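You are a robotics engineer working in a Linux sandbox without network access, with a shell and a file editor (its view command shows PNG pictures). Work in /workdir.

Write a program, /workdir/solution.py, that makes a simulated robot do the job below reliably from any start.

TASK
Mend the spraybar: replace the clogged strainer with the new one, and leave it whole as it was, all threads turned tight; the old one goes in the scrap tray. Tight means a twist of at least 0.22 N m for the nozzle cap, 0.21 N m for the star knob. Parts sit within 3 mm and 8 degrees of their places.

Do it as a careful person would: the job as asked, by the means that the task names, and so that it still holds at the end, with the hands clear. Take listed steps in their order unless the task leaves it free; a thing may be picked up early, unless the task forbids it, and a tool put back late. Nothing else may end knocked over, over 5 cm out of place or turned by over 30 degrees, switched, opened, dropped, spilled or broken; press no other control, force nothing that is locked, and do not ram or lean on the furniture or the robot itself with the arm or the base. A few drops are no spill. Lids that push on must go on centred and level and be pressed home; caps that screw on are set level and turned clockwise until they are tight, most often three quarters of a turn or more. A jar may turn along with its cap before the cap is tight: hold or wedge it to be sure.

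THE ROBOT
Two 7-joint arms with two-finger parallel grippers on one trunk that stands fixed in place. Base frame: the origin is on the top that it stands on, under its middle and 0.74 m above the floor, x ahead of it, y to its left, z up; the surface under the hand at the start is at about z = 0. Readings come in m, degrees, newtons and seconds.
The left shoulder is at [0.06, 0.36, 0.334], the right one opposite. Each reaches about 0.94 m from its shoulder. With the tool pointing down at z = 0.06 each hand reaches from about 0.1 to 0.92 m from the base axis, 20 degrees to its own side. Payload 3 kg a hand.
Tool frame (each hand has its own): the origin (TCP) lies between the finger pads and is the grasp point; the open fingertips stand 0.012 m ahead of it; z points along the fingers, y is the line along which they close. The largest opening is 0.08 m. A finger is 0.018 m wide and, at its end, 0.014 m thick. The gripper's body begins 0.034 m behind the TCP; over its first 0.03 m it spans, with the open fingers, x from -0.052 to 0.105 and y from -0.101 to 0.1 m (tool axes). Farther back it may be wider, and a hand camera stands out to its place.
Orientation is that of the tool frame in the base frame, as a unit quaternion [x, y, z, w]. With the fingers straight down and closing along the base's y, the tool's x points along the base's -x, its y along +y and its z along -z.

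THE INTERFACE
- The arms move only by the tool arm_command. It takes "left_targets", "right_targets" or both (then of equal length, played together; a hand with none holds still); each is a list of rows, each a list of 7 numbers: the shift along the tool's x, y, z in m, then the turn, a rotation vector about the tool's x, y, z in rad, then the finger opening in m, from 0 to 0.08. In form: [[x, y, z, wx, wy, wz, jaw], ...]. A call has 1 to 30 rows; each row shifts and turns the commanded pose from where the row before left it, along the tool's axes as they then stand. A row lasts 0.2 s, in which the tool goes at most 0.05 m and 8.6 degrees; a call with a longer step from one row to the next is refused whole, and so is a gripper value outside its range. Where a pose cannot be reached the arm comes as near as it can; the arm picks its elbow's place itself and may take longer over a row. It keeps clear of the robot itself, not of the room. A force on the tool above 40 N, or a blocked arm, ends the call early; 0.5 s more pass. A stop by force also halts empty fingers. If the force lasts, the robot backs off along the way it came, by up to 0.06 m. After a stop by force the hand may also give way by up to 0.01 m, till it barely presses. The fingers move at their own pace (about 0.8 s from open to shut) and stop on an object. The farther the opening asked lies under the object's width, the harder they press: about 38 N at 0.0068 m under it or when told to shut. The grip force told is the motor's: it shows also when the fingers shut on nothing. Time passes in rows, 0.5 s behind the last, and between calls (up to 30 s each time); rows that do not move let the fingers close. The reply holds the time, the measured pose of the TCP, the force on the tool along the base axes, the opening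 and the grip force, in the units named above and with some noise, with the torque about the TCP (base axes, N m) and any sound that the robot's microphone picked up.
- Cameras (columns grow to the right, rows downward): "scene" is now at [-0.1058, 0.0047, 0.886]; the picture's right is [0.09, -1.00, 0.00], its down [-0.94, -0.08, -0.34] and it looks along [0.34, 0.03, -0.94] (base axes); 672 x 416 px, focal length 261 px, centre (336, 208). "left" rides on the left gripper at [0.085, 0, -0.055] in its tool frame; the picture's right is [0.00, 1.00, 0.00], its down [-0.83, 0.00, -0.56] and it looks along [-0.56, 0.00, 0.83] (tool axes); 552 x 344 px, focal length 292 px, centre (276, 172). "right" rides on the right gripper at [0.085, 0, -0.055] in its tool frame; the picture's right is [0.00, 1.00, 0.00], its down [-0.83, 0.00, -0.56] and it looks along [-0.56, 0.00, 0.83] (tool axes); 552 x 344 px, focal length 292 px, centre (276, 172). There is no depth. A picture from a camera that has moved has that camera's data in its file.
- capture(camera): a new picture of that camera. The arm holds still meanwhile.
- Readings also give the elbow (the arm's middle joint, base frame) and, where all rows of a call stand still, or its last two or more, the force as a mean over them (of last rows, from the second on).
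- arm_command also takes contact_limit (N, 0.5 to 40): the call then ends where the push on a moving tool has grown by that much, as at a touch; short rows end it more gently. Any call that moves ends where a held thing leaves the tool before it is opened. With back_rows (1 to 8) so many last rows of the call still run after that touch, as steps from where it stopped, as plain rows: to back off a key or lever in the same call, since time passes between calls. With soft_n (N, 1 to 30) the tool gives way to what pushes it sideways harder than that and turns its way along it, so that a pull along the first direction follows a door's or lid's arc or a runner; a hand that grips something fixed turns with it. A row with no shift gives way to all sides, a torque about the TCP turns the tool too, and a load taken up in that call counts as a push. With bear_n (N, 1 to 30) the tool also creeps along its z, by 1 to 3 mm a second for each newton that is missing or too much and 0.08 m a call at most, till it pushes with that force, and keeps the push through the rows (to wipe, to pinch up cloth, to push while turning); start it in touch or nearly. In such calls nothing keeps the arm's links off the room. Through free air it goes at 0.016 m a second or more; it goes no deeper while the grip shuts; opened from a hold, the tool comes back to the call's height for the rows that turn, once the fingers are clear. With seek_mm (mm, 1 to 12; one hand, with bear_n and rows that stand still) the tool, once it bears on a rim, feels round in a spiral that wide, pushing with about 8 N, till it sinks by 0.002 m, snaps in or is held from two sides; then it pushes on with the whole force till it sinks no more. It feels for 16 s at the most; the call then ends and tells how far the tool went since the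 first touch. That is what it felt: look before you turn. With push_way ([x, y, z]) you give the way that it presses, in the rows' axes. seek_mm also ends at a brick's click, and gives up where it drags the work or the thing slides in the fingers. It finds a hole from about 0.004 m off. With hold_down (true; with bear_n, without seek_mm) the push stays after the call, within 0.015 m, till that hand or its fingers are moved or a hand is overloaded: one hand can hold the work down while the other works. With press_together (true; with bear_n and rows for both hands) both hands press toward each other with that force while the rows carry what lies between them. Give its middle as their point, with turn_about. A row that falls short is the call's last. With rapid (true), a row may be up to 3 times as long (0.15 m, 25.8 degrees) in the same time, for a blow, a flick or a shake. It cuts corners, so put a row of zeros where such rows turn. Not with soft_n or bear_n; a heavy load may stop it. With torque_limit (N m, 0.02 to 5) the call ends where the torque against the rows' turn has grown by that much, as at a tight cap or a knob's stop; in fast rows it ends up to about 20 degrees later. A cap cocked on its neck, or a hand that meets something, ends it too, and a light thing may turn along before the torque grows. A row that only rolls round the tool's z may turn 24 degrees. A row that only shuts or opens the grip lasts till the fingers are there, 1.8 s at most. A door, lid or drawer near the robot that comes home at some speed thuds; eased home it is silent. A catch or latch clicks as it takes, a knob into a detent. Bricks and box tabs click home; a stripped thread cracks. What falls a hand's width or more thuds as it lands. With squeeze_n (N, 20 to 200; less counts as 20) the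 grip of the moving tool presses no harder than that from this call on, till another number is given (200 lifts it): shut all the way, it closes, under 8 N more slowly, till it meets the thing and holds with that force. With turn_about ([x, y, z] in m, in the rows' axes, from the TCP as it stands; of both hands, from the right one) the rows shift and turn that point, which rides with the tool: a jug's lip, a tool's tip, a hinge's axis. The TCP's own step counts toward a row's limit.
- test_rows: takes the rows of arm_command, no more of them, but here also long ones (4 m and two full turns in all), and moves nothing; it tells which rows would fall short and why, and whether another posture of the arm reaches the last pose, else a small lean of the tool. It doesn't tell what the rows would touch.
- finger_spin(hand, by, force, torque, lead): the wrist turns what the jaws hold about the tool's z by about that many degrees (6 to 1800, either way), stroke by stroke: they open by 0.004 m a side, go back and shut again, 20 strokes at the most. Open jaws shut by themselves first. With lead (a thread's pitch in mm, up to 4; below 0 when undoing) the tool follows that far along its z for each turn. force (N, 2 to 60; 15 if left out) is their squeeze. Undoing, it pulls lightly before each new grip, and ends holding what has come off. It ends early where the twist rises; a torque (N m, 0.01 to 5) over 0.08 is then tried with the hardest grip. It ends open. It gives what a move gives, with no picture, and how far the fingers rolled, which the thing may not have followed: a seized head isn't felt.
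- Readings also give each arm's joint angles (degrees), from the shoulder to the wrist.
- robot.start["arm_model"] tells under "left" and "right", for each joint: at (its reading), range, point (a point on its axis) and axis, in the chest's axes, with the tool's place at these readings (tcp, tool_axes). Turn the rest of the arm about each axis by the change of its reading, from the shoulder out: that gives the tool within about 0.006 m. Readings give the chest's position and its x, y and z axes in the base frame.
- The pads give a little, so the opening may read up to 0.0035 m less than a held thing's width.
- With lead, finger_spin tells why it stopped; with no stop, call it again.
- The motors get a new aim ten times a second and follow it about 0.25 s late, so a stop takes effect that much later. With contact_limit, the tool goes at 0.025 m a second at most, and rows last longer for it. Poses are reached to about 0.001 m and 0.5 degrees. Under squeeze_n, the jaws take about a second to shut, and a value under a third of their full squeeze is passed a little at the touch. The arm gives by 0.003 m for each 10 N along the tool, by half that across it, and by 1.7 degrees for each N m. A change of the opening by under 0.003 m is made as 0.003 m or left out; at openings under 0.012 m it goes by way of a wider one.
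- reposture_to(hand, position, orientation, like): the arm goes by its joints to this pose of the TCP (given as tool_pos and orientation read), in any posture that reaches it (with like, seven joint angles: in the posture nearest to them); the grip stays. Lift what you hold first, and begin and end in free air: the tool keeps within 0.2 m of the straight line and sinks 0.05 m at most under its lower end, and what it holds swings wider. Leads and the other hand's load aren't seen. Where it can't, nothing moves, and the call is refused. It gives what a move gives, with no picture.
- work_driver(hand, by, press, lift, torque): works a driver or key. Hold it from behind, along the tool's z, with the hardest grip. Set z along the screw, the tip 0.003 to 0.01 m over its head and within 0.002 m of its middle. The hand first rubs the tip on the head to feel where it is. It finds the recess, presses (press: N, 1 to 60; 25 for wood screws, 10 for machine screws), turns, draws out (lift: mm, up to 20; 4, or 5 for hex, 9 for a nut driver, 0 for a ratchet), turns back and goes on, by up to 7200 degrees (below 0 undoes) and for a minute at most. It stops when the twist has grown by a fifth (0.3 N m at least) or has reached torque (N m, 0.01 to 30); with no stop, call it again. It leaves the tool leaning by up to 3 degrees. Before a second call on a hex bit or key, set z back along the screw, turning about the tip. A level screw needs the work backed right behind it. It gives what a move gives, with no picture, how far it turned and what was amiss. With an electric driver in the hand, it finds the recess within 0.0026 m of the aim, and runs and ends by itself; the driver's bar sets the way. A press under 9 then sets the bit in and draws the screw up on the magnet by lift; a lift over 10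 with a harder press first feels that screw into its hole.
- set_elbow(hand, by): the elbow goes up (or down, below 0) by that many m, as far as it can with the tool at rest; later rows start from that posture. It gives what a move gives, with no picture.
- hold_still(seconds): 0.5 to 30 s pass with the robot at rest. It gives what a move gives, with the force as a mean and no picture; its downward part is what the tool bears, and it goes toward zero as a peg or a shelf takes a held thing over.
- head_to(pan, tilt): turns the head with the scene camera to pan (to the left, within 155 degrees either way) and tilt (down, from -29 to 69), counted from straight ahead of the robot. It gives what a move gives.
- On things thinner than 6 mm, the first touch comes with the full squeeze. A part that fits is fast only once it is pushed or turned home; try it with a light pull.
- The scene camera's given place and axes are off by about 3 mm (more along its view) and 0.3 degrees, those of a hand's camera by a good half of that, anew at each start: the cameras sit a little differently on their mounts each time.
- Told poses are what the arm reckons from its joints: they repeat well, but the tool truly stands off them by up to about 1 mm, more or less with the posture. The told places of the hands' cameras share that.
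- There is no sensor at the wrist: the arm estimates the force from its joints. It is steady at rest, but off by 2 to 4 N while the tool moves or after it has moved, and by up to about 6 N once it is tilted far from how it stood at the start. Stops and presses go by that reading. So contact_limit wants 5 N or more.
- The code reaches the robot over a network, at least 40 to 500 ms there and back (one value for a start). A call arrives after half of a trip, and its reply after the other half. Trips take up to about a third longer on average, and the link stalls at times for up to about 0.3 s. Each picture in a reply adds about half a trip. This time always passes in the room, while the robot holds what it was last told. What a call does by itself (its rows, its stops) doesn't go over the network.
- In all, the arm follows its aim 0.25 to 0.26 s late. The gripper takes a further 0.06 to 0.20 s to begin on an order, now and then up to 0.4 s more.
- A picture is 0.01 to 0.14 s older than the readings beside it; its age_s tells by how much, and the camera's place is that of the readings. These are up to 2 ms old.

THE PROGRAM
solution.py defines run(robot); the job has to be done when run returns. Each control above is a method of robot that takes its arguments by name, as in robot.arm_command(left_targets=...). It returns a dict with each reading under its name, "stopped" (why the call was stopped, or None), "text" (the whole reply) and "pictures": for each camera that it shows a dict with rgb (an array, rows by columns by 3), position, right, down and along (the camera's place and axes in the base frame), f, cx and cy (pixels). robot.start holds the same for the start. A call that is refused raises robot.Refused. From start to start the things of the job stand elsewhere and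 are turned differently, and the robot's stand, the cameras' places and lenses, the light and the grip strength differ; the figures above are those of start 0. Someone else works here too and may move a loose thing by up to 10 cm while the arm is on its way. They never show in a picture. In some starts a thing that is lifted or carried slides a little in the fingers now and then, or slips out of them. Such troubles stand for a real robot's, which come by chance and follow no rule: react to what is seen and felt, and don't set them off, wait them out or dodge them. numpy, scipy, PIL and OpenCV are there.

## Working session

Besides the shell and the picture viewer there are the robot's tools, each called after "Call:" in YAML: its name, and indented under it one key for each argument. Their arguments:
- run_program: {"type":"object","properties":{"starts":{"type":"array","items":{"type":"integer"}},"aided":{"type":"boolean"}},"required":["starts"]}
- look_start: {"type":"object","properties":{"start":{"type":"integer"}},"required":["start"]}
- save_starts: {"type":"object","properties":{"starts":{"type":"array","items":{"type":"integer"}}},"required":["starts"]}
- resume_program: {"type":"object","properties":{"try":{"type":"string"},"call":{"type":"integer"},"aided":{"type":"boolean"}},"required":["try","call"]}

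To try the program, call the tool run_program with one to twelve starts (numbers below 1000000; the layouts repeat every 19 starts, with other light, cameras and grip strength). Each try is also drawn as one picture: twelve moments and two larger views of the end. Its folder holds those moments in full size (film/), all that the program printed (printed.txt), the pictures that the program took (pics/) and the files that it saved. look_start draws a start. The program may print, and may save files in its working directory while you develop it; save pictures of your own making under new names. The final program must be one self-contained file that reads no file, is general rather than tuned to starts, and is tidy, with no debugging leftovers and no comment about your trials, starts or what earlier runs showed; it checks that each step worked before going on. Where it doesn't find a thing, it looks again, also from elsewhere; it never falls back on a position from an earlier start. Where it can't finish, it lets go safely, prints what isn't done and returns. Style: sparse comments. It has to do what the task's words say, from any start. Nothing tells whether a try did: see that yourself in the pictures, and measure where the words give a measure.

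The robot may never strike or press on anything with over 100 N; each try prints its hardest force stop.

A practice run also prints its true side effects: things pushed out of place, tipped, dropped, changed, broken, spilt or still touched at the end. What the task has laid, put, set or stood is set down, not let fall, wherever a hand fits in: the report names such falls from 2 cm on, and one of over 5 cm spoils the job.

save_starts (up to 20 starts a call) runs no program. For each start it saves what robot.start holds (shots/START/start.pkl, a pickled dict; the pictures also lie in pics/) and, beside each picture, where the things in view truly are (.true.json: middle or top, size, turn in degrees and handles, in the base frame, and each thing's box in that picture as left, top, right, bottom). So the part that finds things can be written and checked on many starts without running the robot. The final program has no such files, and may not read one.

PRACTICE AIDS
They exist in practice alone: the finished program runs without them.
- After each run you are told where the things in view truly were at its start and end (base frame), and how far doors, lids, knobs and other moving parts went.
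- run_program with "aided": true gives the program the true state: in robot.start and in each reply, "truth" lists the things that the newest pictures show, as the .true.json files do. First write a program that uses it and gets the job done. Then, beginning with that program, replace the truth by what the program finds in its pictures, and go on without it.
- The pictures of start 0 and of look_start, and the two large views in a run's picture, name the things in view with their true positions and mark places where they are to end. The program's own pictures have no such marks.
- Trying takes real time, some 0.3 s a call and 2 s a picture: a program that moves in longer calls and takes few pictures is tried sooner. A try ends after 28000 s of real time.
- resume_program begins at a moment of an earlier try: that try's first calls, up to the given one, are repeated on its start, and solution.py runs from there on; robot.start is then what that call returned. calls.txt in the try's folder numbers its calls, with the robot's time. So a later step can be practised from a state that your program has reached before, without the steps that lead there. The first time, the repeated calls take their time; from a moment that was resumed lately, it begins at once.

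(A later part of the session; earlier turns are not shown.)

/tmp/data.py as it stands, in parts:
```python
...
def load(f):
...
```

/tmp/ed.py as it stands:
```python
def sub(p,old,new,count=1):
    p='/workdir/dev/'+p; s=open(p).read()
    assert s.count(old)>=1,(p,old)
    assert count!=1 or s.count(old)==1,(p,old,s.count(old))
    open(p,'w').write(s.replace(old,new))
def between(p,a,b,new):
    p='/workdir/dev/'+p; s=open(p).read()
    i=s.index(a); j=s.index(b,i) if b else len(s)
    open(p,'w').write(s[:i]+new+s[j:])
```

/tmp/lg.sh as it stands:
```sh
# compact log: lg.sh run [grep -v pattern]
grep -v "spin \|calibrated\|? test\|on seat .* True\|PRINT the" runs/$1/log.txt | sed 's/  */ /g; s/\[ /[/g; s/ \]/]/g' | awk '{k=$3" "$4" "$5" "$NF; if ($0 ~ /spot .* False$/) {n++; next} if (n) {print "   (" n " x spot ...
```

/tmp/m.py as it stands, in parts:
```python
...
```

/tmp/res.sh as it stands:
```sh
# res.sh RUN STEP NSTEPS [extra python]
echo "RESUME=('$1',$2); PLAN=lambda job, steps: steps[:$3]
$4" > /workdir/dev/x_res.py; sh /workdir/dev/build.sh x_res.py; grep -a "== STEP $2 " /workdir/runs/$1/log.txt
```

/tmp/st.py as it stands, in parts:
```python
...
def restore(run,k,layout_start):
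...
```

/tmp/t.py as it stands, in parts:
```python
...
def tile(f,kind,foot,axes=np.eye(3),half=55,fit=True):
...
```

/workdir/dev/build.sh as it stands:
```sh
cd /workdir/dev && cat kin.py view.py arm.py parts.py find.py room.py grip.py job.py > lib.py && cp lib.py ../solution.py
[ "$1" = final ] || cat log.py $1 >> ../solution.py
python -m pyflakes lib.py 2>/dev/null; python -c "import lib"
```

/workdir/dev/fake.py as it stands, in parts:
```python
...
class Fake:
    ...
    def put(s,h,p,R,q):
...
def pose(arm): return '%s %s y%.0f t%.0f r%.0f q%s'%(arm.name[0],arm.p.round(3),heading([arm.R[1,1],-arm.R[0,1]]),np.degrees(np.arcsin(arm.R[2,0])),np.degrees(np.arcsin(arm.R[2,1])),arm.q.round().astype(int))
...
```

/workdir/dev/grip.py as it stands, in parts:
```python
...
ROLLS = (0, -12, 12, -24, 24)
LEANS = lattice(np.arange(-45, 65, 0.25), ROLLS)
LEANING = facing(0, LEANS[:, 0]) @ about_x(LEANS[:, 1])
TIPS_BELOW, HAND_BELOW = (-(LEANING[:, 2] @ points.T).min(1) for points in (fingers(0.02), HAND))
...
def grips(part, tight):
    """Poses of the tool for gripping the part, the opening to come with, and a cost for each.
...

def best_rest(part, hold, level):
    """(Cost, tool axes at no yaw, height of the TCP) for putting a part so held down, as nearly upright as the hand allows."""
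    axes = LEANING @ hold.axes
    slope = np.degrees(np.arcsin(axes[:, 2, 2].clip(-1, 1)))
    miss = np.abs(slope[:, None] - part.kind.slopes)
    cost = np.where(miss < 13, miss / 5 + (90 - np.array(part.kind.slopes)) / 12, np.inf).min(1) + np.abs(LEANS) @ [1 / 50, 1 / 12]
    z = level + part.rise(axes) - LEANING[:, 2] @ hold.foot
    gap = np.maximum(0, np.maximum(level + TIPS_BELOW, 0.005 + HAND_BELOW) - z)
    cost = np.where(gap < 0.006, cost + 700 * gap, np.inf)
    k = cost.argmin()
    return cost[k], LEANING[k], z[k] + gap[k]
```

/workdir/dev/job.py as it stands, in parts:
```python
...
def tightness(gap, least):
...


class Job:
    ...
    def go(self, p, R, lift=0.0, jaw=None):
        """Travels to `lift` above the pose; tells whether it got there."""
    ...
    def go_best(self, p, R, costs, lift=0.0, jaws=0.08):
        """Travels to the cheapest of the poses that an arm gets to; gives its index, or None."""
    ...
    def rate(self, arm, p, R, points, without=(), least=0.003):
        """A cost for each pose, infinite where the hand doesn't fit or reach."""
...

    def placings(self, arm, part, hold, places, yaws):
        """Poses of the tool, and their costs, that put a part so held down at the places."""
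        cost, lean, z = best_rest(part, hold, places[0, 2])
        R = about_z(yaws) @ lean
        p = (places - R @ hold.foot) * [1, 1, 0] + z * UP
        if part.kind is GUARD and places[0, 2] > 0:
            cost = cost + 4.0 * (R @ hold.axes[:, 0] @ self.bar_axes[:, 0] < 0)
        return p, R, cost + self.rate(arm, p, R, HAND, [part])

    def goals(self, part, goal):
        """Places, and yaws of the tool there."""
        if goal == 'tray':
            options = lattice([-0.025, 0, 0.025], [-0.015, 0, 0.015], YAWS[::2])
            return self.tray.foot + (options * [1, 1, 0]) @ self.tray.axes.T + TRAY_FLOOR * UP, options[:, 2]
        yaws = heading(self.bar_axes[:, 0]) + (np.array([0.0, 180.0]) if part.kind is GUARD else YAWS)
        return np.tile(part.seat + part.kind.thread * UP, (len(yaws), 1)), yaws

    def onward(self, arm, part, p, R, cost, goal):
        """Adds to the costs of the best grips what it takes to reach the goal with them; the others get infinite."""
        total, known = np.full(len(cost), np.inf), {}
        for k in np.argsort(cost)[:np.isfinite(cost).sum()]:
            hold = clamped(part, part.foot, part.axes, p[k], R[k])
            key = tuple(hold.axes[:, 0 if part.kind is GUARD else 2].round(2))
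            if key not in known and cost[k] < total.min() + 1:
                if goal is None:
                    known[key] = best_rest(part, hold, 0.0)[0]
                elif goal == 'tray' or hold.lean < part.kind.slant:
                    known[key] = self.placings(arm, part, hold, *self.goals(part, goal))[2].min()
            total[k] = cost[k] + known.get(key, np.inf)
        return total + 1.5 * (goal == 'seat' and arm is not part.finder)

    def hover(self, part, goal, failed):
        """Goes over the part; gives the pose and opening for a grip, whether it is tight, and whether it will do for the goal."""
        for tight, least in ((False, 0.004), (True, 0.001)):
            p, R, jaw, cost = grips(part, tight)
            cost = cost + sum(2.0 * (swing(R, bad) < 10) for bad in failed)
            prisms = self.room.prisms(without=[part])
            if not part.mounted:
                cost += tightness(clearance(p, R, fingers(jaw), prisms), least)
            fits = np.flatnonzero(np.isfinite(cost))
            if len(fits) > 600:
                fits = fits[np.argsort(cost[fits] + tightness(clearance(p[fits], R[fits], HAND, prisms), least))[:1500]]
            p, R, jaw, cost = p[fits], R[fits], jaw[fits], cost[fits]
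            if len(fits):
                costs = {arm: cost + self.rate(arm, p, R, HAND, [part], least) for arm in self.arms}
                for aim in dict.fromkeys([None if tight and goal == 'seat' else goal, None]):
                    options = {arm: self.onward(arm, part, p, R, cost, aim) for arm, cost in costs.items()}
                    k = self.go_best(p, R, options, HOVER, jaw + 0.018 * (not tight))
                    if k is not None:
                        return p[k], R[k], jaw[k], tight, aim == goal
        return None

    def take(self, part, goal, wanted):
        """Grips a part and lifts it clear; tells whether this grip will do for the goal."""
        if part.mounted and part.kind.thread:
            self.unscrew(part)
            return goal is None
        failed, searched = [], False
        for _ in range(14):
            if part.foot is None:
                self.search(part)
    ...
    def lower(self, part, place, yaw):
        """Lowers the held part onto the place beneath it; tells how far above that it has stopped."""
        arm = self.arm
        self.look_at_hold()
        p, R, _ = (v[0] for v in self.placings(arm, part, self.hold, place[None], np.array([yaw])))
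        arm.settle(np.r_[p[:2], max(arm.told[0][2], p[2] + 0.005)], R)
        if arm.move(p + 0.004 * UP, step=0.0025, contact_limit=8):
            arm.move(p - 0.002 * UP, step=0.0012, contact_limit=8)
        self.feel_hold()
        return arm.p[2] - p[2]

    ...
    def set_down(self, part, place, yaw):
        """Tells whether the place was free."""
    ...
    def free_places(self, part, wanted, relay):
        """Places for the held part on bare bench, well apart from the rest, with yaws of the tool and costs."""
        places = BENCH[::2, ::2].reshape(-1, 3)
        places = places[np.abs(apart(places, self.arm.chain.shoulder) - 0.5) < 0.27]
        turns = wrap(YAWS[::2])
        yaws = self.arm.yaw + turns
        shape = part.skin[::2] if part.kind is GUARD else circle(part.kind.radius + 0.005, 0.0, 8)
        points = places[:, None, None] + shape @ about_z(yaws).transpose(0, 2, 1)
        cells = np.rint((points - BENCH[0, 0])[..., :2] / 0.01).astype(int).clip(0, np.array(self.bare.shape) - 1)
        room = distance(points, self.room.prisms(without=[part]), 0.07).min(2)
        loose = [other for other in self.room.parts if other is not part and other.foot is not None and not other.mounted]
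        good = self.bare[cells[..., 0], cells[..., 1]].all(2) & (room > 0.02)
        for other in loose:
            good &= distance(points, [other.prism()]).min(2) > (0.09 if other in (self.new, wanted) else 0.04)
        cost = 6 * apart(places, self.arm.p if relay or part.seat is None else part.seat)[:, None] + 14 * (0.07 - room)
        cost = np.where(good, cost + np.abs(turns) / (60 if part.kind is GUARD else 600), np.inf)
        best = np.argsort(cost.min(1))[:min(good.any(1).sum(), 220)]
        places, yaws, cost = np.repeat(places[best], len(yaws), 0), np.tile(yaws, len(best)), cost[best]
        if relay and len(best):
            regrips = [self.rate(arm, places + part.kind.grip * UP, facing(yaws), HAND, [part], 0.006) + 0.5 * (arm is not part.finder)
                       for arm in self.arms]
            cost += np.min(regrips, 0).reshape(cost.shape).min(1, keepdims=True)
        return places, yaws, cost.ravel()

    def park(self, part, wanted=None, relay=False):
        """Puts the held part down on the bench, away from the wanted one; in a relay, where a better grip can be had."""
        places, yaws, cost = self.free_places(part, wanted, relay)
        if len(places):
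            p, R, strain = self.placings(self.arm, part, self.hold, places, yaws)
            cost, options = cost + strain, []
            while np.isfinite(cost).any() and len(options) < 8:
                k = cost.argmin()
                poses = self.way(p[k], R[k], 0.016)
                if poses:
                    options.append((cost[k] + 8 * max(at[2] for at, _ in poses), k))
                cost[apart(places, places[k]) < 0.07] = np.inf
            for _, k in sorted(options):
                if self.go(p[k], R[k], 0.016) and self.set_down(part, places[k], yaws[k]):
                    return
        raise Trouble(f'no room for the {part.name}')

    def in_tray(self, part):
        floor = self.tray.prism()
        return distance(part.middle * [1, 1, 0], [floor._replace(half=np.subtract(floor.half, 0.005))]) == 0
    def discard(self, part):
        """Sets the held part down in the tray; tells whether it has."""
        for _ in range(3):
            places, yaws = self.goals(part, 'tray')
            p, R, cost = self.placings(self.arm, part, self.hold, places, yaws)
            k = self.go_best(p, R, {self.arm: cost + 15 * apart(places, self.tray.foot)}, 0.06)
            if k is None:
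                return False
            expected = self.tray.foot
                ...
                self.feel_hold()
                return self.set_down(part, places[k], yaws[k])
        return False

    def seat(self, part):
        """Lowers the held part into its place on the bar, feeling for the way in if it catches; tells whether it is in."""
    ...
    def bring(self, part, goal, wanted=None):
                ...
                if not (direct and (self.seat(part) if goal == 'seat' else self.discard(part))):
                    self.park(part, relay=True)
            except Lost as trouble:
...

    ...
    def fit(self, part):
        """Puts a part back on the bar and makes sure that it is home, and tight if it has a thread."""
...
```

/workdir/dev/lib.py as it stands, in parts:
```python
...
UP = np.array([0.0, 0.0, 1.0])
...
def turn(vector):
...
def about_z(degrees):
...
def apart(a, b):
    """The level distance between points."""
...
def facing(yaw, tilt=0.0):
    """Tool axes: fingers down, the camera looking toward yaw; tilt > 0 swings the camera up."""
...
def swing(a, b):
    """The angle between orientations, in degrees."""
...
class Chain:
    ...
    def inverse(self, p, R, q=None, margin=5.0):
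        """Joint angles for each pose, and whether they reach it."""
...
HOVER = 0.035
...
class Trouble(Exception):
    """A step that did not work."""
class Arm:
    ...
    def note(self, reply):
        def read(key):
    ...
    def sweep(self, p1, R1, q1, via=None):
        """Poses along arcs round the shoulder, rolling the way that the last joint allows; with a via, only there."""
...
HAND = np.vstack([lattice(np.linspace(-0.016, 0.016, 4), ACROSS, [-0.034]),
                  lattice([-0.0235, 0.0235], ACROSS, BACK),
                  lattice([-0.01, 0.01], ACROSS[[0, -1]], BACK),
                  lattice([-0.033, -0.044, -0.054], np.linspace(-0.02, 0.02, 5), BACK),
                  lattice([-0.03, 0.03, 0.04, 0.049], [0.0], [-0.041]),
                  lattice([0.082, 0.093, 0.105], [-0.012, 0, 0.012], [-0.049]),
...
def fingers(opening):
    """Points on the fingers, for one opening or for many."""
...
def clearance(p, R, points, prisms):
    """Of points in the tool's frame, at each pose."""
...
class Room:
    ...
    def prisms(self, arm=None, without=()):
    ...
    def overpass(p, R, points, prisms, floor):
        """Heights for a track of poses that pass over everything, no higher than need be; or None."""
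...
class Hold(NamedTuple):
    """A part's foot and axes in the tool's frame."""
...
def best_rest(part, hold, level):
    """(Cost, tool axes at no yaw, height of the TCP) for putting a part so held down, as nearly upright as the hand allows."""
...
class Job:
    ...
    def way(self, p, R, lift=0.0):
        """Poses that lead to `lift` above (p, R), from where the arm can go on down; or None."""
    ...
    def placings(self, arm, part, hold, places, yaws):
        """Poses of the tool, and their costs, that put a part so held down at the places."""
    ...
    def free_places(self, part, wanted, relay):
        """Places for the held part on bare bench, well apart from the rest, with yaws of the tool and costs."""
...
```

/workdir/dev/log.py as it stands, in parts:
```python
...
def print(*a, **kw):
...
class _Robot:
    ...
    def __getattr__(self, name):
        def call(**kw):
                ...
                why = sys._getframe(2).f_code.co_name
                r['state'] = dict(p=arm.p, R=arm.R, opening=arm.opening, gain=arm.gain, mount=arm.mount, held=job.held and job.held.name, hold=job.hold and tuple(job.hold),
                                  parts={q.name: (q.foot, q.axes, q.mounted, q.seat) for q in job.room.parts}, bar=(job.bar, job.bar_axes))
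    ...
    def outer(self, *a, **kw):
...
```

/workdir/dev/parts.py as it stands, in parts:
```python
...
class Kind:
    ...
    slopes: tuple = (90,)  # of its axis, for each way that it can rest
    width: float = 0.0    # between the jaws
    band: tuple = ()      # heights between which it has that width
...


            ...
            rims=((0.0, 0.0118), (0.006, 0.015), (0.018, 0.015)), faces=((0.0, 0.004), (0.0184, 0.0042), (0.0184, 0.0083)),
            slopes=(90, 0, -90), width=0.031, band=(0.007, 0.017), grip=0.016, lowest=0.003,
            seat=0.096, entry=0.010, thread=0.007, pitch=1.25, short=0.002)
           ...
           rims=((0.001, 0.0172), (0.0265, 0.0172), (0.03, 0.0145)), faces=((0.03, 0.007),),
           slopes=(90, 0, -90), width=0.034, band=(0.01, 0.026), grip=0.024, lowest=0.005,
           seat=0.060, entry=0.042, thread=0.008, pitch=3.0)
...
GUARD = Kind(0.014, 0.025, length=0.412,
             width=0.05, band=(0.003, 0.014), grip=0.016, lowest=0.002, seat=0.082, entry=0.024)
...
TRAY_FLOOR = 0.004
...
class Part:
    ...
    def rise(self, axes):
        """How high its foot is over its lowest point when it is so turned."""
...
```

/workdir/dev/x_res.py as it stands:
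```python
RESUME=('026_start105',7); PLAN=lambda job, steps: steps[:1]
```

View /tmp/o.png

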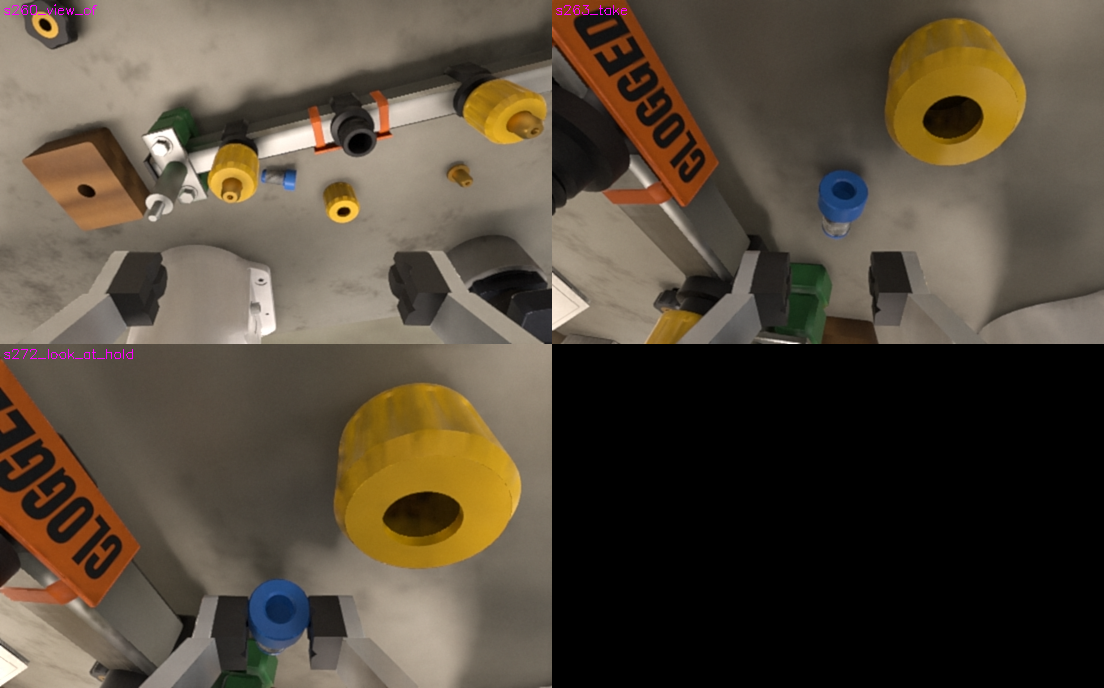

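```bash
cd /workdir && export OMP_NUM_THREADS=1 && cat >> /tmp/st.py <<'E'
def at_shot(j,f):
    r=pickle.load(open(f,'rb')); s=r['state']; name=list(r['pictures'])[0]; a=j.arms[name=='left']; j.arm=a
    for q in j.room.parts: q.foot,q.axes,q.mounted,q.seat=s['parts'][q.name]
    j.robot.put(name,s['p'],s['R'],np.array(r[name+'_joint angles'])); j.robot.state[name+'_opening']=j.robot.width=s['opening']; a.note(dict(j.robot.state)); a.told=a.p,a.R
    j.held=next((q for q in j.room.parts if q.name==s['held']),None); j.hold=s['hold'] and Hold(*s['hold']); a.jaw=0 if j.held else a.opening
    return r
E
cat > /tmp/t4.py <<'E'
exec(open('/tmp/st.py').read())
j=restore('026_start105',7,10); at_shot(j,'runs/027_start105/s272_look_at_hold.pkl')
part=j.held; print(j.hold, best_rest(part,j.hold,0.0))
places,yaws,cost=j.free_places(part,None,True); print(len(places),np.isfinite(cost).sum())
p,R,strain=j.placings(j.arm,part,j.hold,places,yaws); cost=cost+strain; print(np.isfinite(cost).sum())
k=cost.argmin(); print(p[k], j.way(p[k],R[k],0.016) is not None)
arm=j.arm; pts=np.vstack([HAND,fingers(arm.opening),j.hold.foot+part.skin@j.hold.axes.T]); pr=j.room.prisms(arm,[part])
print('clear',clearance(arm.p[None],arm.R[None],pts,pr))
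q1=arm.chain.inverse(p[k],R[k])[0][0]
P,RR,seeds=arm.sweep(p[k]+0.016*UP,R[k],q1,None); z=j.room.overpass(P,RR,pts,pr,0.018); print(z)
if z is not None: print(j.room.strain(arm,np.c_[P[:,:2],z],RR,seeds,1.0))
E
python /tmp/t4.py
```

```text
Traceback (most recent call last):
  File "/tmp/t4.py", line 2, in <module>
    j=restore('026_start105',7,10); at_shot(j,'runs/027_start105/s272_look_at_hold.pkl')
                                    ~~~~~~~^^^^^^^^^^^^^^^^^^^^^^^^^^^^^^^^^^^^^^^^^^^^^
  File "<string>", line 14, in at_shot
KeyError: 'right_joint angles'
```

```bash
cd /workdir && export OMP_NUM_THREADS=1 && sed -i "s/np.array(r\[name+'_joint angles'\])/s.get('q',a.chain.inverse(s['p'],s['R'])[0][0])/" /tmp/st.py && sed -i "s/r\['state'\] = dict(p=arm.p,/r['state'] = dict(q=arm.q, p=arm.p,/" dev/log.py && python /tmp/t4.py
```

```text
Hold(foot=array([-0.029, -0.001,  0.018]), axes=array([[ 0.273,  0.08 ,  0.959],
       [ 0.214, -0.977,  0.021],
       [ 0.938,  0.2  , -0.284]])) (np.float64(3.0620886841773975), array([[-0.427,  0.   , -0.904],
       [ 0.   ,  1.   ,  0.   ],
       [ 0.904,  0.   , -0.427]]), np.float64(0.0346864701558213))
2640 616
0
[0.18  0.244 0.035] False
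clear [0.011]
None
```

```bash
cd /workdir && export OMP_NUM_THREADS=1 && python - <<'E'
exec(open('/tmp/ed.py').read())
between('grip.py',"def best_rest(",None,'''def rests(part, hold, level):
    """(Cost, tool axes at no yaw, height of the TCP) for each way to put a part so held down on that level."""
    axes = LEANING @ hold.axes
    slopes = np.degrees(np.arcsin(axes[:, 2, 2].clip(-1, 1)))
    z = level + part.rise(axes) - LEANING[:, 2] @ hold.foot
    gap = np.maximum(0, np.maximum(level + TIPS_BELOW, 0.005 + HAND_BELOW) - z)
    for slope in part.kind.slopes if level <= TRAY_FLOOR else (90,):
        miss = np.abs(slopes - slope) / part.kind.steady
        cost = 2.6 * miss + (90 - slope) / 12 + 700 * gap + np.abs(LEANS) @ [1 / 50, 1 / 12]
        cost[(miss > 1) | (gap > 0.006)] = np.inf
        k = cost.argmin()
        if np.isfinite(cost[k]):
            yield cost[k], LEANING[k], z[k] + gap[k]
''')
sub('parts.py',"    width: float = 0.0    # between the jaws","    steady: float = 13.0  # degrees from which it settles into one of those\n    width: float = 0.0    # between the jaws")
sub('parts.py',"slopes=(90, 0, -90), width=0.031","slopes=(90, 0, -90), steady=28, width=0.031")
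sub('parts.py',"slopes=(90, 0, -90), width=0.034","slopes=(90, 0, -90), steady=28, width=0.034")
between('job.py',"    def placings(","    def goals(",'''    def placings(self, arm, part, hold, places, yaws):
        """Poses of the tool, and their costs, that put a part so held down at the places; each way of resting in turn."""
        ways = list(rests(part, hold, places[0, 2])) or [(np.inf, facing(0), places[0, 2] + part.kind.grip)]
        cost, lean, z = (np.repeat(column, len(places), 0) for column in zip(*ways))
        R = about_z(np.tile(yaws, len(ways))) @ lean
        p = (np.tile(places, (len(ways), 1)) - R @ hold.foot) * [1, 1, 0] + np.outer(z, UP)
        if part.kind is GUARD and places[0, 2] > 0:
            cost += 4.0 * (R @ hold.axes[:, 0] @ self.bar_axes[:, 0] < 0)
        return p, R, cost + self.rate(arm, p, R, HAND, [part])

''')
sub('job.py',"known[key] = best_rest(part, hold, 0.0)[0]","known[key] = min((rest[0] for rest in rests(part, hold, 0.0)), default=np.inf)")
sub('job.py','''        p, R, _ = (v[0] for v in self.placings(arm, part, self.hold, place[None], np.array([yaw])))
''','''        p, R, _ = self.placings(arm, part, self.hold, place[None], [yaw])
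        p, R = min(zip(p, R), key=lambda pose: swing(pose[1], arm.R))
''')
sub('job.py','''        best = np.argsort(cost.min(1))[:min(good.any(1).sum(), 220)]
''','''        best = np.argsort(cost.min(1))[:good.any(1).sum()]
        best = np.r_[best[:150], best[150::6]]
''')
between('job.py',"            p, R, strain = self.placings(self.arm, part, self.hold, places, yaws)","        raise Trouble(f'no room","""            p, R, strain = self.placings(self.arm, part, self.hold, places, yaws)
            at = np.arange(len(p)) % len(places)
            cost, options = cost[at] + strain, []
            for _ in range(40):
                k = cost.argmin()
                if np.isinf(cost[k]) or len(options) == 6:
                    break
                poses = self.way(p[k], R[k], 0.016)
                if poses:
                    options.append((cost[k] + 8 * max(point[2] for point, _ in poses), k))
                cost[(apart(places, places[at[k]])[at] < 0.07) & ((swing(R, R[k]) < 70) | bool(poses))] = np.inf
            for _, k in sorted(options):
                if self.go(p[k], R[k], 0.016) and self.set_down(part, places[at[k]], yaws[at[k]]):
                    return
""")
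sub('job.py','''            k = self.go_best(p, R, {self.arm: cost + 15 * apart(places, self.tray.foot)}, 0.06)''','''            k = self.go_best(p, R, {self.arm: cost + 15 * np.resize(apart(places, self.tray.foot), len(p))}, 0.06)''')
sub('job.py','''                return self.set_down(part, places[k], yaws[k])
        return False

    def seat''','''                return self.set_down(part, places[k % len(places)], yaws[k % len(places)])
        return False

    def seat''')
E
sh dev/build.sh; cat > /tmp/t4.py <<'E'
exec(open('/tmp/st.py').read())
j=restore('026_start105',7,10); at_shot(j,'runs/027_start105/s272_look_at_hold.pkl')
t=time.time(); j.park(j.held,relay=True); j.fit(j.new); print(time.time()-t)
j=restore('026_start106',7,11); at_shot(j,'runs/026_start106/s272_look_at_hold.pkl')
t=time.time(); j.park(j.held,relay=True); j.fit(j.new); print(time.time()-t)
E
python /tmp/t4.py
```

```text
   put  new strainer r [ 0.518 -0.282  0.018] y47 t-8 r0 q[ -1  27  11 145  12   2 -51]
   take new strainer r [ 0.518 -0.283  0.014] y46 t-15 r0 q[-15  30  24 146  21  -6 -62]
   put  new strainer r [ 0.509 -0.309  0.014] y16 t-15 r0 q[ -2  28   8 150   5 -13 -16]
   take new strainer r [ 0.509 -0.309  0.014] y16 t-15 r-0 q[ -2  28   8 150   5 -13 -16]
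   put  new strainer r [ 0.509 -0.309  0.014] y16 t-15 r-0 q[ -2  28   8 150   5 -13 -16]
   take new strainer r [ 0.509 -0.309  0.014] y16 t-15 r-0 q[ -2  28   8 150   5 -13 -16]
   put  new strainer r [ 0.509 -0.309  0.014] y16 t-15 r-0 q[ -2  28   8 150   5 -13 -16]
   take new strainer r [ 0.509 -0.309  0.014] y16 t-15 r-0 q[ -2  28   8 150   5 -13 -16]
   put  new strainer r [ 0.509 -0.309  0.014] y16 t-15 r-0 q[ -2  28   8 150   5 -13 -16]
   take new strainer r [ 0.509 -0.309  0.014] y16 t-15 r-0 q[ -2  28   8 150   5 -13 -16]
   put  new strainer r [ 0.509 -0.309  0.014] y16 t-15 r-0 q[ -2  28   8 150   5 -13 -16]
   take new strainer r [ 0.509 -0.309  0.014] y16 t-15 r-0 q[ -2  28   8 150   5 -13 -16]
   put  new strainer r [ 0.509 -0.309  0.014] y16 t-15 r-0 q[ -2  28   8 150   5 -13 -16]
   take new strainer r [ 0.509 -0.309  0.014] y16 t-15 r-0 q[ -2  28   8 150   5 -13 -16]
   put  new strainer r [ 0.509 -0.309  0.014] y16 t-15 r-0 q[ -2  28   8 150   5 -13 -16]
   take new strainer r [ 0.509 -0.309  0.014] y16 t-15 r-0 q[ -2  28   8 150   5 -13 -16]
   put  new strainer r [ 0.509 -0.309  0.014] y16 t-15 r-0 q[ -2  28   8 150   5 -13 -16]
   take new strainer r [ 0.509 -0.309  0.014] y16 t-15 r-0 q[ -2  28   8 150   5 -13 -16]
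   put  new strainer r [ 0.509 -0.309  0.014] y16 t-15 r-0 q[ -2  28   8 150   5 -13 -16]
   take new strainer r [ 0.509 -0.309  0.014] y16 t-15 r-0 q[ -2  28   8 150   5 -13 -16]
   put  new strainer r [ 0.509 -0.309  0.014] y16 t-15 r-0 q[ -2  28   8 150   5 -13 -16]
   take new strainer r [ 0.509 -0.309  0.014] y16 t-15 r-0 q[ -2  28   8 150   5 -13 -16]
   put  new strainer r [ 0.509 -0.309  0.014] y16 t-15 r-0 q[ -2  28   8 150   5 -13 -16]
   take new strainer r [ 0.509 -0.309  0.014] y16 t-15 r-0 q[ -2  28   8 150   5 -13 -16]
   put  new strainer r [ 0.509 -0.309  0.014] y16 t-15 r-0 q[ -2  28   8 150   5 -13 -16]
   take new strainer r [ 0.509 -0.309  0.014] y16 t-15 r-0 q[ -2  28   8 150   5 -13 -16]
   put  new strainer r [ 0.509 -0.309  0.014] y16 t-15 r-0 q[ -2  28   8 150   5 -13 -16]
   take new strainer r [ 0.509 -0.309  0.014] y16 t-15 r-0 q[ -2  28   8 150   5 -13 -16]
   put  new strainer r [ 0.509 -0.309  0.014] y16 t-15 r-0 q[ -2  28   8 150   5 -13 -16]Traceback (most recent call last):
  File "/tmp/t4.py", line 3, in <module>
    t=time.time(); j.park(j.held,relay=True); j.fit(j.new); print(time.time()-t)
                                              ~~~~~^^^^^^^
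  File "/workdir/dev/lib.py", line 1563, in fit
    self.bring(part, 'seat')
    ~~~~~~~~~~^^^^^^^^^^^^^^
  File "/workdir/dev/lib.py", line 1449, in bring
    raise Trouble(f'could not bring the {part.name} to its place')
lib.Trouble: could not bring the new strainer to its place
```

```bash
cd /workdir && export OMP_NUM_THREADS=1 && cat > /tmp/t5.py <<'E'
exec(open('/tmp/st.py').read())
j=restore('026_start105',7,10); arm=j.arms[0]; print(arm.chain.low,arm.chain.high)
j.room.things={k:v for k,v in j.room.things.items() if k in('mast','right','left')}; j.room.parts=[]
for tilt,z in ((45,.015),(53,.035),(60,.035),(65,.035),(-27,.014),(-21,.014)):
    print('tilt',tilt)
    for r in (0.3,0.4,0.5,0.6,0.7):
        yaws=np.arange(-180,180,15.); R=facing(yaws,tilt); p=np.tile(arm.chain.shoulder*[1,1,0]+[r,0,z],(len(R),1))
        c=j.rate(arm,p,R,HAND); print('  %.1f'%r,' '.join('%3.0f'%(10*x) if np.isfinite(x) else '  .' for x in c))
E
python /tmp/t5.py
```

```text
[-164.  -99. -164.    6. -164.  -33. -209.] [164.  99. 164. 174. 164. 179. 119.]
tilt 45
  0.3   .   .   .   .   .  13  11   9   8   7   7   6   6   6   7   7   8   9  11  13   .   .   .   .
  0.4   .   .   .   .  12  10   9   9   8   7   7   6   6   6   7   7   8   9   9  10  12  14   .   .
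  0.5   .   .   .  18  11  10   9   9   8   7   7   6   6   6   7   7   8   9   9  10  11  11   .   .
  0.6   .   .  17   .  11  10   9   8   8   7   7   6   6   6   7   7   8   8   9  10  11  10  13   .
  0.7   .  15  15   .  10   9   9   8   8   .   .   .   .   .   .   .   8   8   9   9  10  10  10  10
tilt 53
  0.3   .   .   .   .   .  12  10   9   8   7   7   6   6   6   7   7   8   9  10  12   .   .   .   .
  0.4   .   .   .   .  12  10   9   9   8   7   7   6   6   6   7   7   8   9   9  10  12  14   .   .
  0.5   .   .   .  18  12  10   9   9   8   8   7   7   6   7   7   8   8   9   9  10  12  13   .   .
  0.6   .   .   .   .  11  10   9   9   8   8   7   7   7   7   7   8   8   9   9  10  11  13  14   .
  0.7   .   .  16   .  10  10   9   8   .   .   .   .   .   .   .   .   .   8   9  10  10  11  10   .
tilt 60
  0.3   .   .   .   .   .  12  10   8   8   7   7   6   6   6   7   7   8   8  10  12   .   .   .   .
  0.4   .   .   .   .  12  10   9   9   8   8   7   6   6   6   7   8   8   9   9  10  12  14   .   .
  0.5   .   .   .   .  12  11  10   9   8   8   7   7   6   7   7   8   8   9  10  11  12  13   .   .
  0.6   .   .   .   .  11  10   9   9   8   8   .   .   .   .   .   8   8   9   9  10  11  13   .   .
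  0.7   .   .   .   .  11  10   9   9   .   .   .   .   .   .   .   .   .   9   9  10  11  12  12   .
tilt 65
  0.3   .   .   .   .   .   .   .   .   .   .   .   .   .   .   .   .   .   .   .   .   .   .   .   .
  0.4   .   .   .   .   .   .   .   .   .   .   .   .   .   .   .   .   .   .   .   .   .   .   .   .
  0.5   .   .   .   .   .   .   .   .   .   .   .   .   .   .   .   .   .   .   .   .   .   .   .   .
  0.6   .   .   .   .   .   .   .   .   .   .   .   .   .   .   .   .   .   .   .   .   .   .   .   .
  0.7   .   .   .   .   .   .   .   .   .   .   .   .   .   .   .   .   .   .   .   .   .   .   .   .
tilt -27
  0.3   6   6   9  12   .   .   .   .   .   .   .   .   .   .   .   .   .   .  13  11   9   8   7   6
  0.4   6   6   8   .   .   .   .   .   .  14   .   .   .   .   .  12  11  10   9   8   8   7   7   6
  0.5   6   6  10  13   .   .   .  14  14  10  11  11   8  11  11  10  10   9   9   8   8   7   7   6
  0.6   6   6  11  13   .  13  13  12   9   9   9   8   6   8   9   9   9   9   8   8   7   7   7   6
  0.7   .   7  12  15   .  13  12   8   8   8   8   7   6   7   8   8   8   8   8   7   7   7   7   6
tilt -21
  0.3   7   7  11  13   .   .   .   .   .   .   .   .   .   .   .   .   .   .   .  12  11   9   8   7
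  0.4   6   6   9   .   .   .   .   .  14  11  12   .   .   .  12  11  10   9   9   8   8   7   7   6
  0.5   6   6  10  13   .   .  13  13   9   9   9   8   7   8   9   9   9   9   8   8   7   7   7   6
  0.6   6   6  11  13   .  13  12   9   8   8   8   7   6   7   8   8   8   8   8   7   7   7   7   6
  0.7   6   7  12  15  14  12  10   8   8   8   7   7   6   7   7   8   8   8   7   7   7   7   7   6
```

```bash
cd /workdir && export OMP_NUM_THREADS=1 && sed -i 's/np.arange(-45, 65, 0.25)/np.arange(-45, 61, 0.25)/' dev/grip.py && sh dev/build.sh && python /tmp/t4.py 2>&1 | head -20
```

```text
   put  new strainer r [ 0.302 -0.38   0.033] y-13 t61 r-0 q[ -9  29   1 140   4  72   1]
   take new strainer r [ 0.303 -0.38   0.036] y-4 t25 r-0 q[ -4   9   0 165  -1  31   0]
   put  new strainer r [0.265 0.145 0.084] y0 t25 r-0 q[ 54  29   9 118  24  48  44]
3.9948129653930664
   put  new strainer r [0.312 0.365 0.019] y-171 t-10 r-0 q[  67   71    4   50    6   64 -123]
   take new strainer r [0.312 0.365 0.014] y-171 t-15 r0 q[  66   77    5   40    8   71 -124]
   put  new strainer r [0.312 0.365 0.014] y-171 t-15 r0 q[  66   77    5   40    8   71 -124]
   take new strainer r [0.312 0.365 0.014] y-171 t-15 r0 q[  66   77    5   40    8   71 -124]
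   put  new strainer r [0.312 0.365 0.014] y-171 t-15 r0 q[  66   77    5   40    8   71 -124]
   take new strainer r [0.312 0.365 0.014] y-171 t-15 r0 q[  66   77    5   40    8   71 -124]
   put  new strainer r [0.312 0.365 0.014] y-171 t-15 r0 q[  66   77    5   40    8   71 -124]
   take new strainer r [0.312 0.365 0.014] y-171 t-15 r-0 q[  66   77    5   40    8   71 -124]
   put  new strainer r [0.312 0.365 0.014] y-171 t-15 r0 q[  66   77    5   40    8   71 -124]
   take new strainer r [0.312 0.365 0.014] y-171 t-15 r-0 q[  66   77    5   40    8   71 -124]
   put  new strainer r [0.312 0.365 0.014] y-171 t-15 r0 q[  66   77    5   40    8   71 -124]
   take new strainer r [0.312 0.365 0.014] y-171 t-15 r-0 q[  66   77    5   40    8   71 -124]
   put  new strainer r [0.312 0.365 0.014] y-171 t-15 r0 q[  66   77    5   40    8   71 -124]
   take new strainer r [0.312 0.365 0.014] y-171 t-15 r0 q[  66   77    5   40    8   71 -124]
   put  new strainer r [0.312 0.365 0.014] y-171 t-15 r0 q[  66   77    5   40    8   71 -124]
   take new strainer r [0.312 0.365 0.014] y-171 t-15 r0 q[  66   77    5   40    8   71 -124]
```

```bash
cd /workdir && export OMP_NUM_THREADS=1 && python - <<'E'
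exec(open('/tmp/ed.py').read())
sub('grip.py',"(90 - slope) / 12","(90 - slope) / 6")
between('job.py',"    def hover(self","    def take(self",'''    def fitting_grips(self, part, tight, failed=()):
        """Poses and openings of the grips that the fingers have room for, and their costs for each arm."""
        p, R, jaw, cost = grips(part, tight)
        cost = cost + sum(2.0 * (swing(R, bad) < 10) for bad in failed)
        prisms, least = self.room.prisms(without=[part]), 0.001 if tight else 0.004
        if not part.mounted:
            cost += tightness(clearance(p, R, fingers(jaw), prisms), least)
        fits = np.flatnonzero(np.isfinite(cost))
        if len(fits) > 600:
            fits = fits[np.argsort(cost[fits] + tightness(clearance(p[fits], R[fits], HAND, prisms), least))[:1500]]
        p, R = p[fits], R[fits]
        return p, R, jaw[fits], {arm: cost[fits] + self.rate(arm, p, R, HAND, [part], least) for arm in self.arms if len(fits)}

    def hover(self, part, goal, failed):
        """Goes over the part; gives the pose and opening for a grip, whether it is tight, and whether it will do for the goal."""
        for tight in (False, True):
            p, R, jaw, costs = self.fitting_grips(part, tight, failed)
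            for aim in dict.fromkeys([None if tight and goal == 'seat' else goal, None]):
                options = {arm: self.onward(arm, part, p, R, cost, aim) for arm, cost in costs.items()}
                k = self.go_best(p, R, options, HOVER, jaw + 0.018 * (not tight))
                if k is not None:
                    return p[k], R[k], jaw[k], tight, aim == goal
        return None

    def prospect(self, part, p, R, goal):
        """What it would cost to take the held part up again for its goal, once it is put down from that pose."""
        part.foot, part.axes = p + R @ self.hold.foot, R @ self.hold.axes
        p, R, _, costs = self.fitting_grips(part, False)
        return min([60.0] + [self.onward(arm, part, p, R, cost, aim).min() + 6 * (aim is None)
                             for arm, cost in costs.items() for aim in (goal, None)])

''')
sub('job.py','''    def park(self, part, wanted=None, relay=False):
        """Puts the held part down on the bench, away from the wanted one; in a relay, where a better grip can be had."""
        places, yaws, cost = self.free_places(part, wanted, relay)''','''    def park(self, part, wanted=None, relay=None):
        """Puts the held part down on the bench, away from the wanted one; on a relay to a goal, where a better grip can be had."""
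        places, yaws, cost = self.free_places(part, wanted, relay)''')
sub('job.py',"options.append((cost[k] + 8 * max(point[2] for point, _ in poses), k))","after = self.prospect(part, p[k], R[k], relay) if relay else 0.0\n                    options.append((cost[k] + after + 8 * max(point[2] for point, _ in poses), k))")
sub('job.py',"self.park(part, relay=True)","self.park(part, relay=goal)")
E
sed -i "s/relay=True/relay='seat'/" /tmp/t4.py; sh dev/build.sh && python /tmp/t4.py 2>&1 | head -20
```

```text
   put  new strainer r [ 0.302 -0.601  0.033] y-43 t61 r-0 q[-44  37   0 120  -1  83  -1]
   take new strainer r [ 0.3   -0.6    0.037] y86 t-0 r-0 q[ -45   13    0  164    0    3 -131]
   put  new strainer r [0.261 0.145 0.085] y0 t-0 r0 q[ 68  24   0 128   0  28  68]
15.311205387115479
   put  new strainer r [ 0.342 -0.622  0.034] y-51 t61 r0 q[-47  42   1 111   4  88   3]
   take new strainer r [ 0.34  -0.62   0.037] y-66 t0 r-0 q[-43  16   0 157   0   7  24]
   put  new strainer r [0.262 0.145 0.084] y-0 t0 r0 q[ 68  24   0 128   0  28  68]
13.17963194847107
```

```bash
cd /workdir && sh /tmp/res.sh 026_start105 7 1
```

```text
[247  756] == STEP 7 fit the new strainer
```

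Call:
resume_program:
  try: "026_start105"
  call: 247
  aided: true

```text
start 105: the program ran to its end; ended at 826 s after 39 calls; force stops 0; side effects: none; picture: runs/028_start105/film.png
truly, at the start (base frame, m): brass tip middle [0.26, 0.235, 0.09], turned -90.0 degrees; new strainer middle [0.223, 0.265, 0.017], turned 150.0 degrees; brass tip middle [0.26, 0.145, 0.09], turned -90.0 degrees; brass tip middle [0.26, 0.055, 0.09], turned -90.0 degrees; brass tip middle [0.26, -0.035, 0.09], turned -90.0 degrees; nozzle guard middle [0.26, 0.1, 0.089], turned -90.0 degrees; nozzle cap middle [0.26, 0.235, 0.075], turned -90.0 degrees; nozzle cap middle [0.26, 0.145, 0.075], turned -90.0 degrees; nozzle cap middle [0.26, 0.055, 0.075], turned -90.0 degrees; nozzle cap middle [0.26, -0.035, 0.075], turned -90.0 degrees; star knob middle [0.26, 0.288, 0.105], turned -90.0 degrees; star knob middle [0.26, -0.088, 0.105], turned -90.0 degrees; scrap tray top [0.26, -0.235, 0.004], turned -90.0 degrees; leaflet middle [0.573, 0.161, 0.133], turned -107.0 degrees; thread tape box middle [0.69, 0.62, 0.045], turned -86.0 degrees; strainer block middle [0.25, 0.39, 0.015], turned -90.0 degrees
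truly, at the end (base frame, m): brass tip middle [0.26, 0.235, 0.09], turned -90.0 degrees; new strainer middle [0.261, 0.145, 0.066], turned 165.0 degrees; brass tip middle [0.159, 0.04, 0.012], turned -150.0 degrees; brass tip middle [0.26, 0.055, 0.09], turned -90.0 degrees; brass tip middle [0.26, -0.035, 0.09], turned -90.0 degrees; nozzle guard middle [0.44, -0.461, 0.007], turned -90.0 degrees; nozzle cap middle [0.26, 0.235, 0.075], turned -90.0 degrees; nozzle cap middle [0.159, 0.16, 0.015], turned -90.0 degrees; nozzle cap middle [0.26, 0.055, 0.075], turned -90.0 degrees; nozzle cap middle [0.26, -0.035, 0.075], turned -90.0 degrees; star knob middle [0.38, 0.34, 0.009], turned 2.0 degrees; star knob middle [0.14, -0.08, 0.009], turned -69.0 degrees; clogged strainer middle [0.258, -0.234, 0.021], turned -145.0 degrees; scrap tray top [0.26, -0.235, 0.004], turned -90.0 degrees; scrap tray middle [0.26, -0.235, 0.014], turned -90.0 degrees
```

```bash
cd /workdir && sh /tmp/lg.sh $(ls runs | tail -1) 200; sh /tmp/res.sh 026_start106 7 1
```

```text
[247 756] == STEP 7 fit the new strainer
[247 756] hover new strainer None
[255 782] ! move drag ['stopped in row 10 (right hand): the force on the tool changed by as much as was asked; the']
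[260 792] spot new strainer True [0.203 0.218 0.] err [0.6 -0.9 0.] lean 0/0
[260 792] spot block True [0.25 0.392 0.] err [-0.3 -2.2 0.] lean 0/0
[260 792] DRAG new strainer True
[262 795] hover new strainer ('r [0.203 0.216 0.072] yaw 165 tilt 8 roll -0', 'jaw 0.033', '', '')
[263 795] spot new strainer True [0.205 0.217 0.] err [-0.6 -0.5 0.] lean 0/0
[274 807] hold new strainer r [0.26 0.146 0.127] yaw 180 tilt 8 roll 0 op 0.0200 dz -0.1 err [-0.3 0.4 -0.1] lean 0/0
[286 826] cpu 7 s
[245  747] == STEP 7 fit the new strainer
```

Call:
resume_program:
  try: "026_start106"
  call: 245
  aided: true

```text
start 106: the program ran to its end; ended at 908 s after 81 calls; force stops 0; side effects: wj strainer2 on the floor; picture: runs/029_start106/film.png
truly, at the start (base frame, m): brass tip middle [0.26, 0.145, 0.09], turned -90.0 degrees; brass tip middle [0.26, 0.055, 0.09], turned -90.0 degrees; brass tip middle [0.26, -0.035, 0.09], turned -90.0 degrees; nozzle guard middle [0.26, 0.1, 0.089], turned -90.0 degrees; nozzle cap middle [0.26, 0.235, 0.075], turned -90.0 degrees; nozzle cap middle [0.26, 0.145, 0.075], turned -90.0 degrees; nozzle cap middle [0.26, 0.055, 0.075], turned -90.0 degrees; nozzle cap middle [0.26, -0.035, 0.075], turned -90.0 degrees; star knob middle [0.26, 0.288, 0.105], turned -90.0 degrees; star knob middle [0.26, -0.088, 0.105], turned -90.0 degrees; penetrating oil can middle [0.69, -0.45, 0.099], turned -96.0 degrees; leaflet middle [0.439, 0.115, 0.133], turned -100.0 degrees
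truly, at the end (base frame, m): brass tip middle [0.26, 0.235, 0.09], turned -90.0 degrees; brass tip middle [0.178, 0.199, 0.012], turned -59.0 degrees; brass tip middle [0.26, 0.055, 0.09], turned -90.0 degrees; brass tip middle [0.26, -0.035, 0.09], turned -90.0 degrees; nozzle guard middle [0.44, -0.381, 0.007], turned -90.0 degrees; nozzle cap middle [0.26, 0.235, 0.075], turned -90.0 degrees; nozzle cap middle [0.14, 0.04, 0.015], turned 130.0 degrees; nozzle cap middle [0.26, 0.055, 0.075], turned -90.0 degrees; nozzle cap middle [0.26, -0.035, 0.075], turned -90.0 degrees; star knob middle [0.14, 0.14, 0.009], turned 100.0 degrees; star knob middle [0.139, -0.08, 0.009], turned -69.0 degrees; clogged strainer middle [0.256, -0.238, 0.021], turned -105.0 degrees; scrap tray top [0.26, -0.235, 0.004], turned -90.0 degrees; scrap tray middle [0.26, -0.235, 0.014], turned -90.0 degrees; leaflet middle [0.439, 0.115, 0.133], turned -100.0 degrees
Stopped: no hand fits at the new strainer. Not done: fit the new strainer
```

```bash
cd /workdir && sh /tmp/lg.sh $(ls runs | tail -1) 200; sh /tmp/res.sh 026_start100 7 1
```

```text
[245 747] == STEP 7 fit the new strainer
[253 770] hover new strainer ('r [0.249 0.357 0.056] yaw 154 tilt -8 roll 12', 'jaw 0.031', 'TIGHT', 'relay')
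[254 770] spot new strainer True [0.216 0.367 0.007] err [1. -1.1 -0.2] lean 82/82
[263 780] hold new strainer r [0.248 0.359 0.035] yaw 151 tilt -8 roll 12 op 0.0209 dz -17.9 err [1.1 -0.2 0.7] lean 82/82
[274 809] hold new strainer r [0.338 -0.684 0.052] yaw -49 tilt 61 roll -6 op 0.0209 dz -17.4 err [-0.4 -0.3 1.3] lean 11/11
[280 817] lowered new strainer short by -3.3
[281 817] ! move let_go ['heard: thud']
[282 818] ! withdraw set_down ['heard: thud']
   (12 x spot False)
[322 885] spot new strainer True [0.584 0.114 0.007] lean 82
[322 885] spot block True [0.172 0.325 0.] lean 0
[322 885] hover new strainer None
[322 885] DRAG new strainer False
[322 885] PRINT Stopped: no hand fits at the new strainer. Not done: fit the new strainer
[326 908] cpu 28 s
[260  954] == STEP 7 fit the new strainer
```

Call:
resume_program:
  try: "026_start100"
  call: 260
  aided: true

```text
start 100: the program ran to its end; ended at 1054 s after 63 calls; force stops 0; side effects: none; picture: runs/030_start100/film.png
truly, at the start (base frame, m): new strainer middle [0.183, 0.314, 0.017], turned 159.0 degrees; nozzle guard middle [0.21, 0.05, 0.089], turned -90.0 degrees; nozzle cap middle [0.21, 0.185, 0.075], turned -90.0 degrees; nozzle cap middle [0.21, 0.095, 0.075], turned -90.0 degrees; nozzle cap middle [0.21, 0.005, 0.075], turned -90.0 degrees; nozzle cap middle [0.21, -0.085, 0.075], turned -90.0 degrees; star knob middle [0.21, 0.238, 0.105], turned -90.0 degrees; star knob middle [0.21, -0.138, 0.105], turned -90.0 degrees; penetrating oil can middle [0.64, -0.5, 0.099], turned -96.0 degrees; leaflet middle [0.454, 0.132, 0.133], turned -99.0 degrees; scrap tray middle [0.21, -0.285, 0.014], turned -90.0 degrees; thread tape box middle [0.64, 0.57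, 0.045], turned -86.0 degrees
truly, at the end (base frame, m): brass tip middle [0.21, 0.185, 0.09], turned -90.0 degrees; new strainer middle [0.209, 0.095, 0.066], turned 175.0 degrees; brass tip middle [0.301, 0.16, 0.012], turned -177.0 degrees; brass tip middle [0.21, 0.005, 0.09], turned -90.0 degrees; brass tip middle [0.21, -0.085, 0.09], turned -90.0 degrees; nozzle guard middle [0.44, -0.361, 0.007], turned -90.0 degrees; nozzle cap middle [0.21, 0.185, 0.075], turned -90.0 degrees; nozzle cap middle [0.21, 0.005, 0.075], turned -90.0 degrees; nozzle cap middle [0.21, -0.085, 0.075], turned -90.0 degrees; star knob middle [0.32, 0.301, 0.009], turned 132.0 degrees; star knob middle [0.339, -0.159, 0.009], turned -60.0 degrees; clogged strainer middle [0.235, -0.287, 0.021], turned 180.0 degrees; scrap tray top [0.21, -0.285, 0.004], turned -90.0 degrees; scrap tray middle [0.21, -0.285, 0.014], turned -90.0 degrees; leaflet middle [0.454, 0.132, 0.133], turned -99.0 degrees
```

```bash
cd /workdir && sh /tmp/lg.sh $(ls runs | tail -1) 200
```

```text
[260 954] == STEP 7 fit the new strainer
[268 976] hover new strainer ('r [0.188 0.308 0.073] yaw 126 tilt -15 roll 23', 'jaw 0.034', 'TIGHT', 'relay')
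[269 976] spot new strainer True [0.184 0.313 0.] err [-1.3 1.2 0.] lean 0/0
[278 986] hold new strainer r [0.189 0.308 0.052] yaw 126 tilt -15 roll 23 op 0.0214 dz -1.3 err [-1. 1.1 0.5] lean 0/3
[288 1003] hold new strainer r [0.346 -0.241 0.055] yaw 163 tilt -15 roll 23 op 0.0214 dz -1.3 err [-0.2 0.8 -0.1] lean 0/3
[297 1013] spot new strainer True [0.342 -0.239 0.] err [-0.9 0.8 0.] lean 0/0
[299 1020] hover new strainer ('r [0.343 -0.238 0.072] yaw 22 tilt 8 roll -0', 'jaw 0.033', '', '')
[300 1020] spot new strainer True [0.34 -0.239 0.] err [0.5 0.5 0.] lean 0/0
[311 1034] hold new strainer r [0.209 0.095 0.128] yaw 0 tilt 8 roll -0 op 0.0202 dz 0.5 err [0.2 -0. 0.5] lean 0/0
[323 1054] cpu 9 s
```

```bash
cd /workdir; ls runs/029_start106/*.pkl | head -8; python /tmp/m.py /tmp/o.png 3 0.8 $(ls runs/029_start106/s*.pkl | sed -n '3,7p') $(ls runs/029_start106/s*.pkl | tail -1)
```

```text
runs/029_start106/s254_take.pkl
runs/029_start106/s263_look_at_hold.pkl
runs/029_start106/s274_look_at_hold.pkl
runs/029_start106/s283_set_down.pkl
runs/029_start106/s286_view_of.pkl
runs/029_start106/s289_view_of.pkl
runs/029_start106/s292_view_of.pkl
runs/029_start106/s295_view_of.pkl
```

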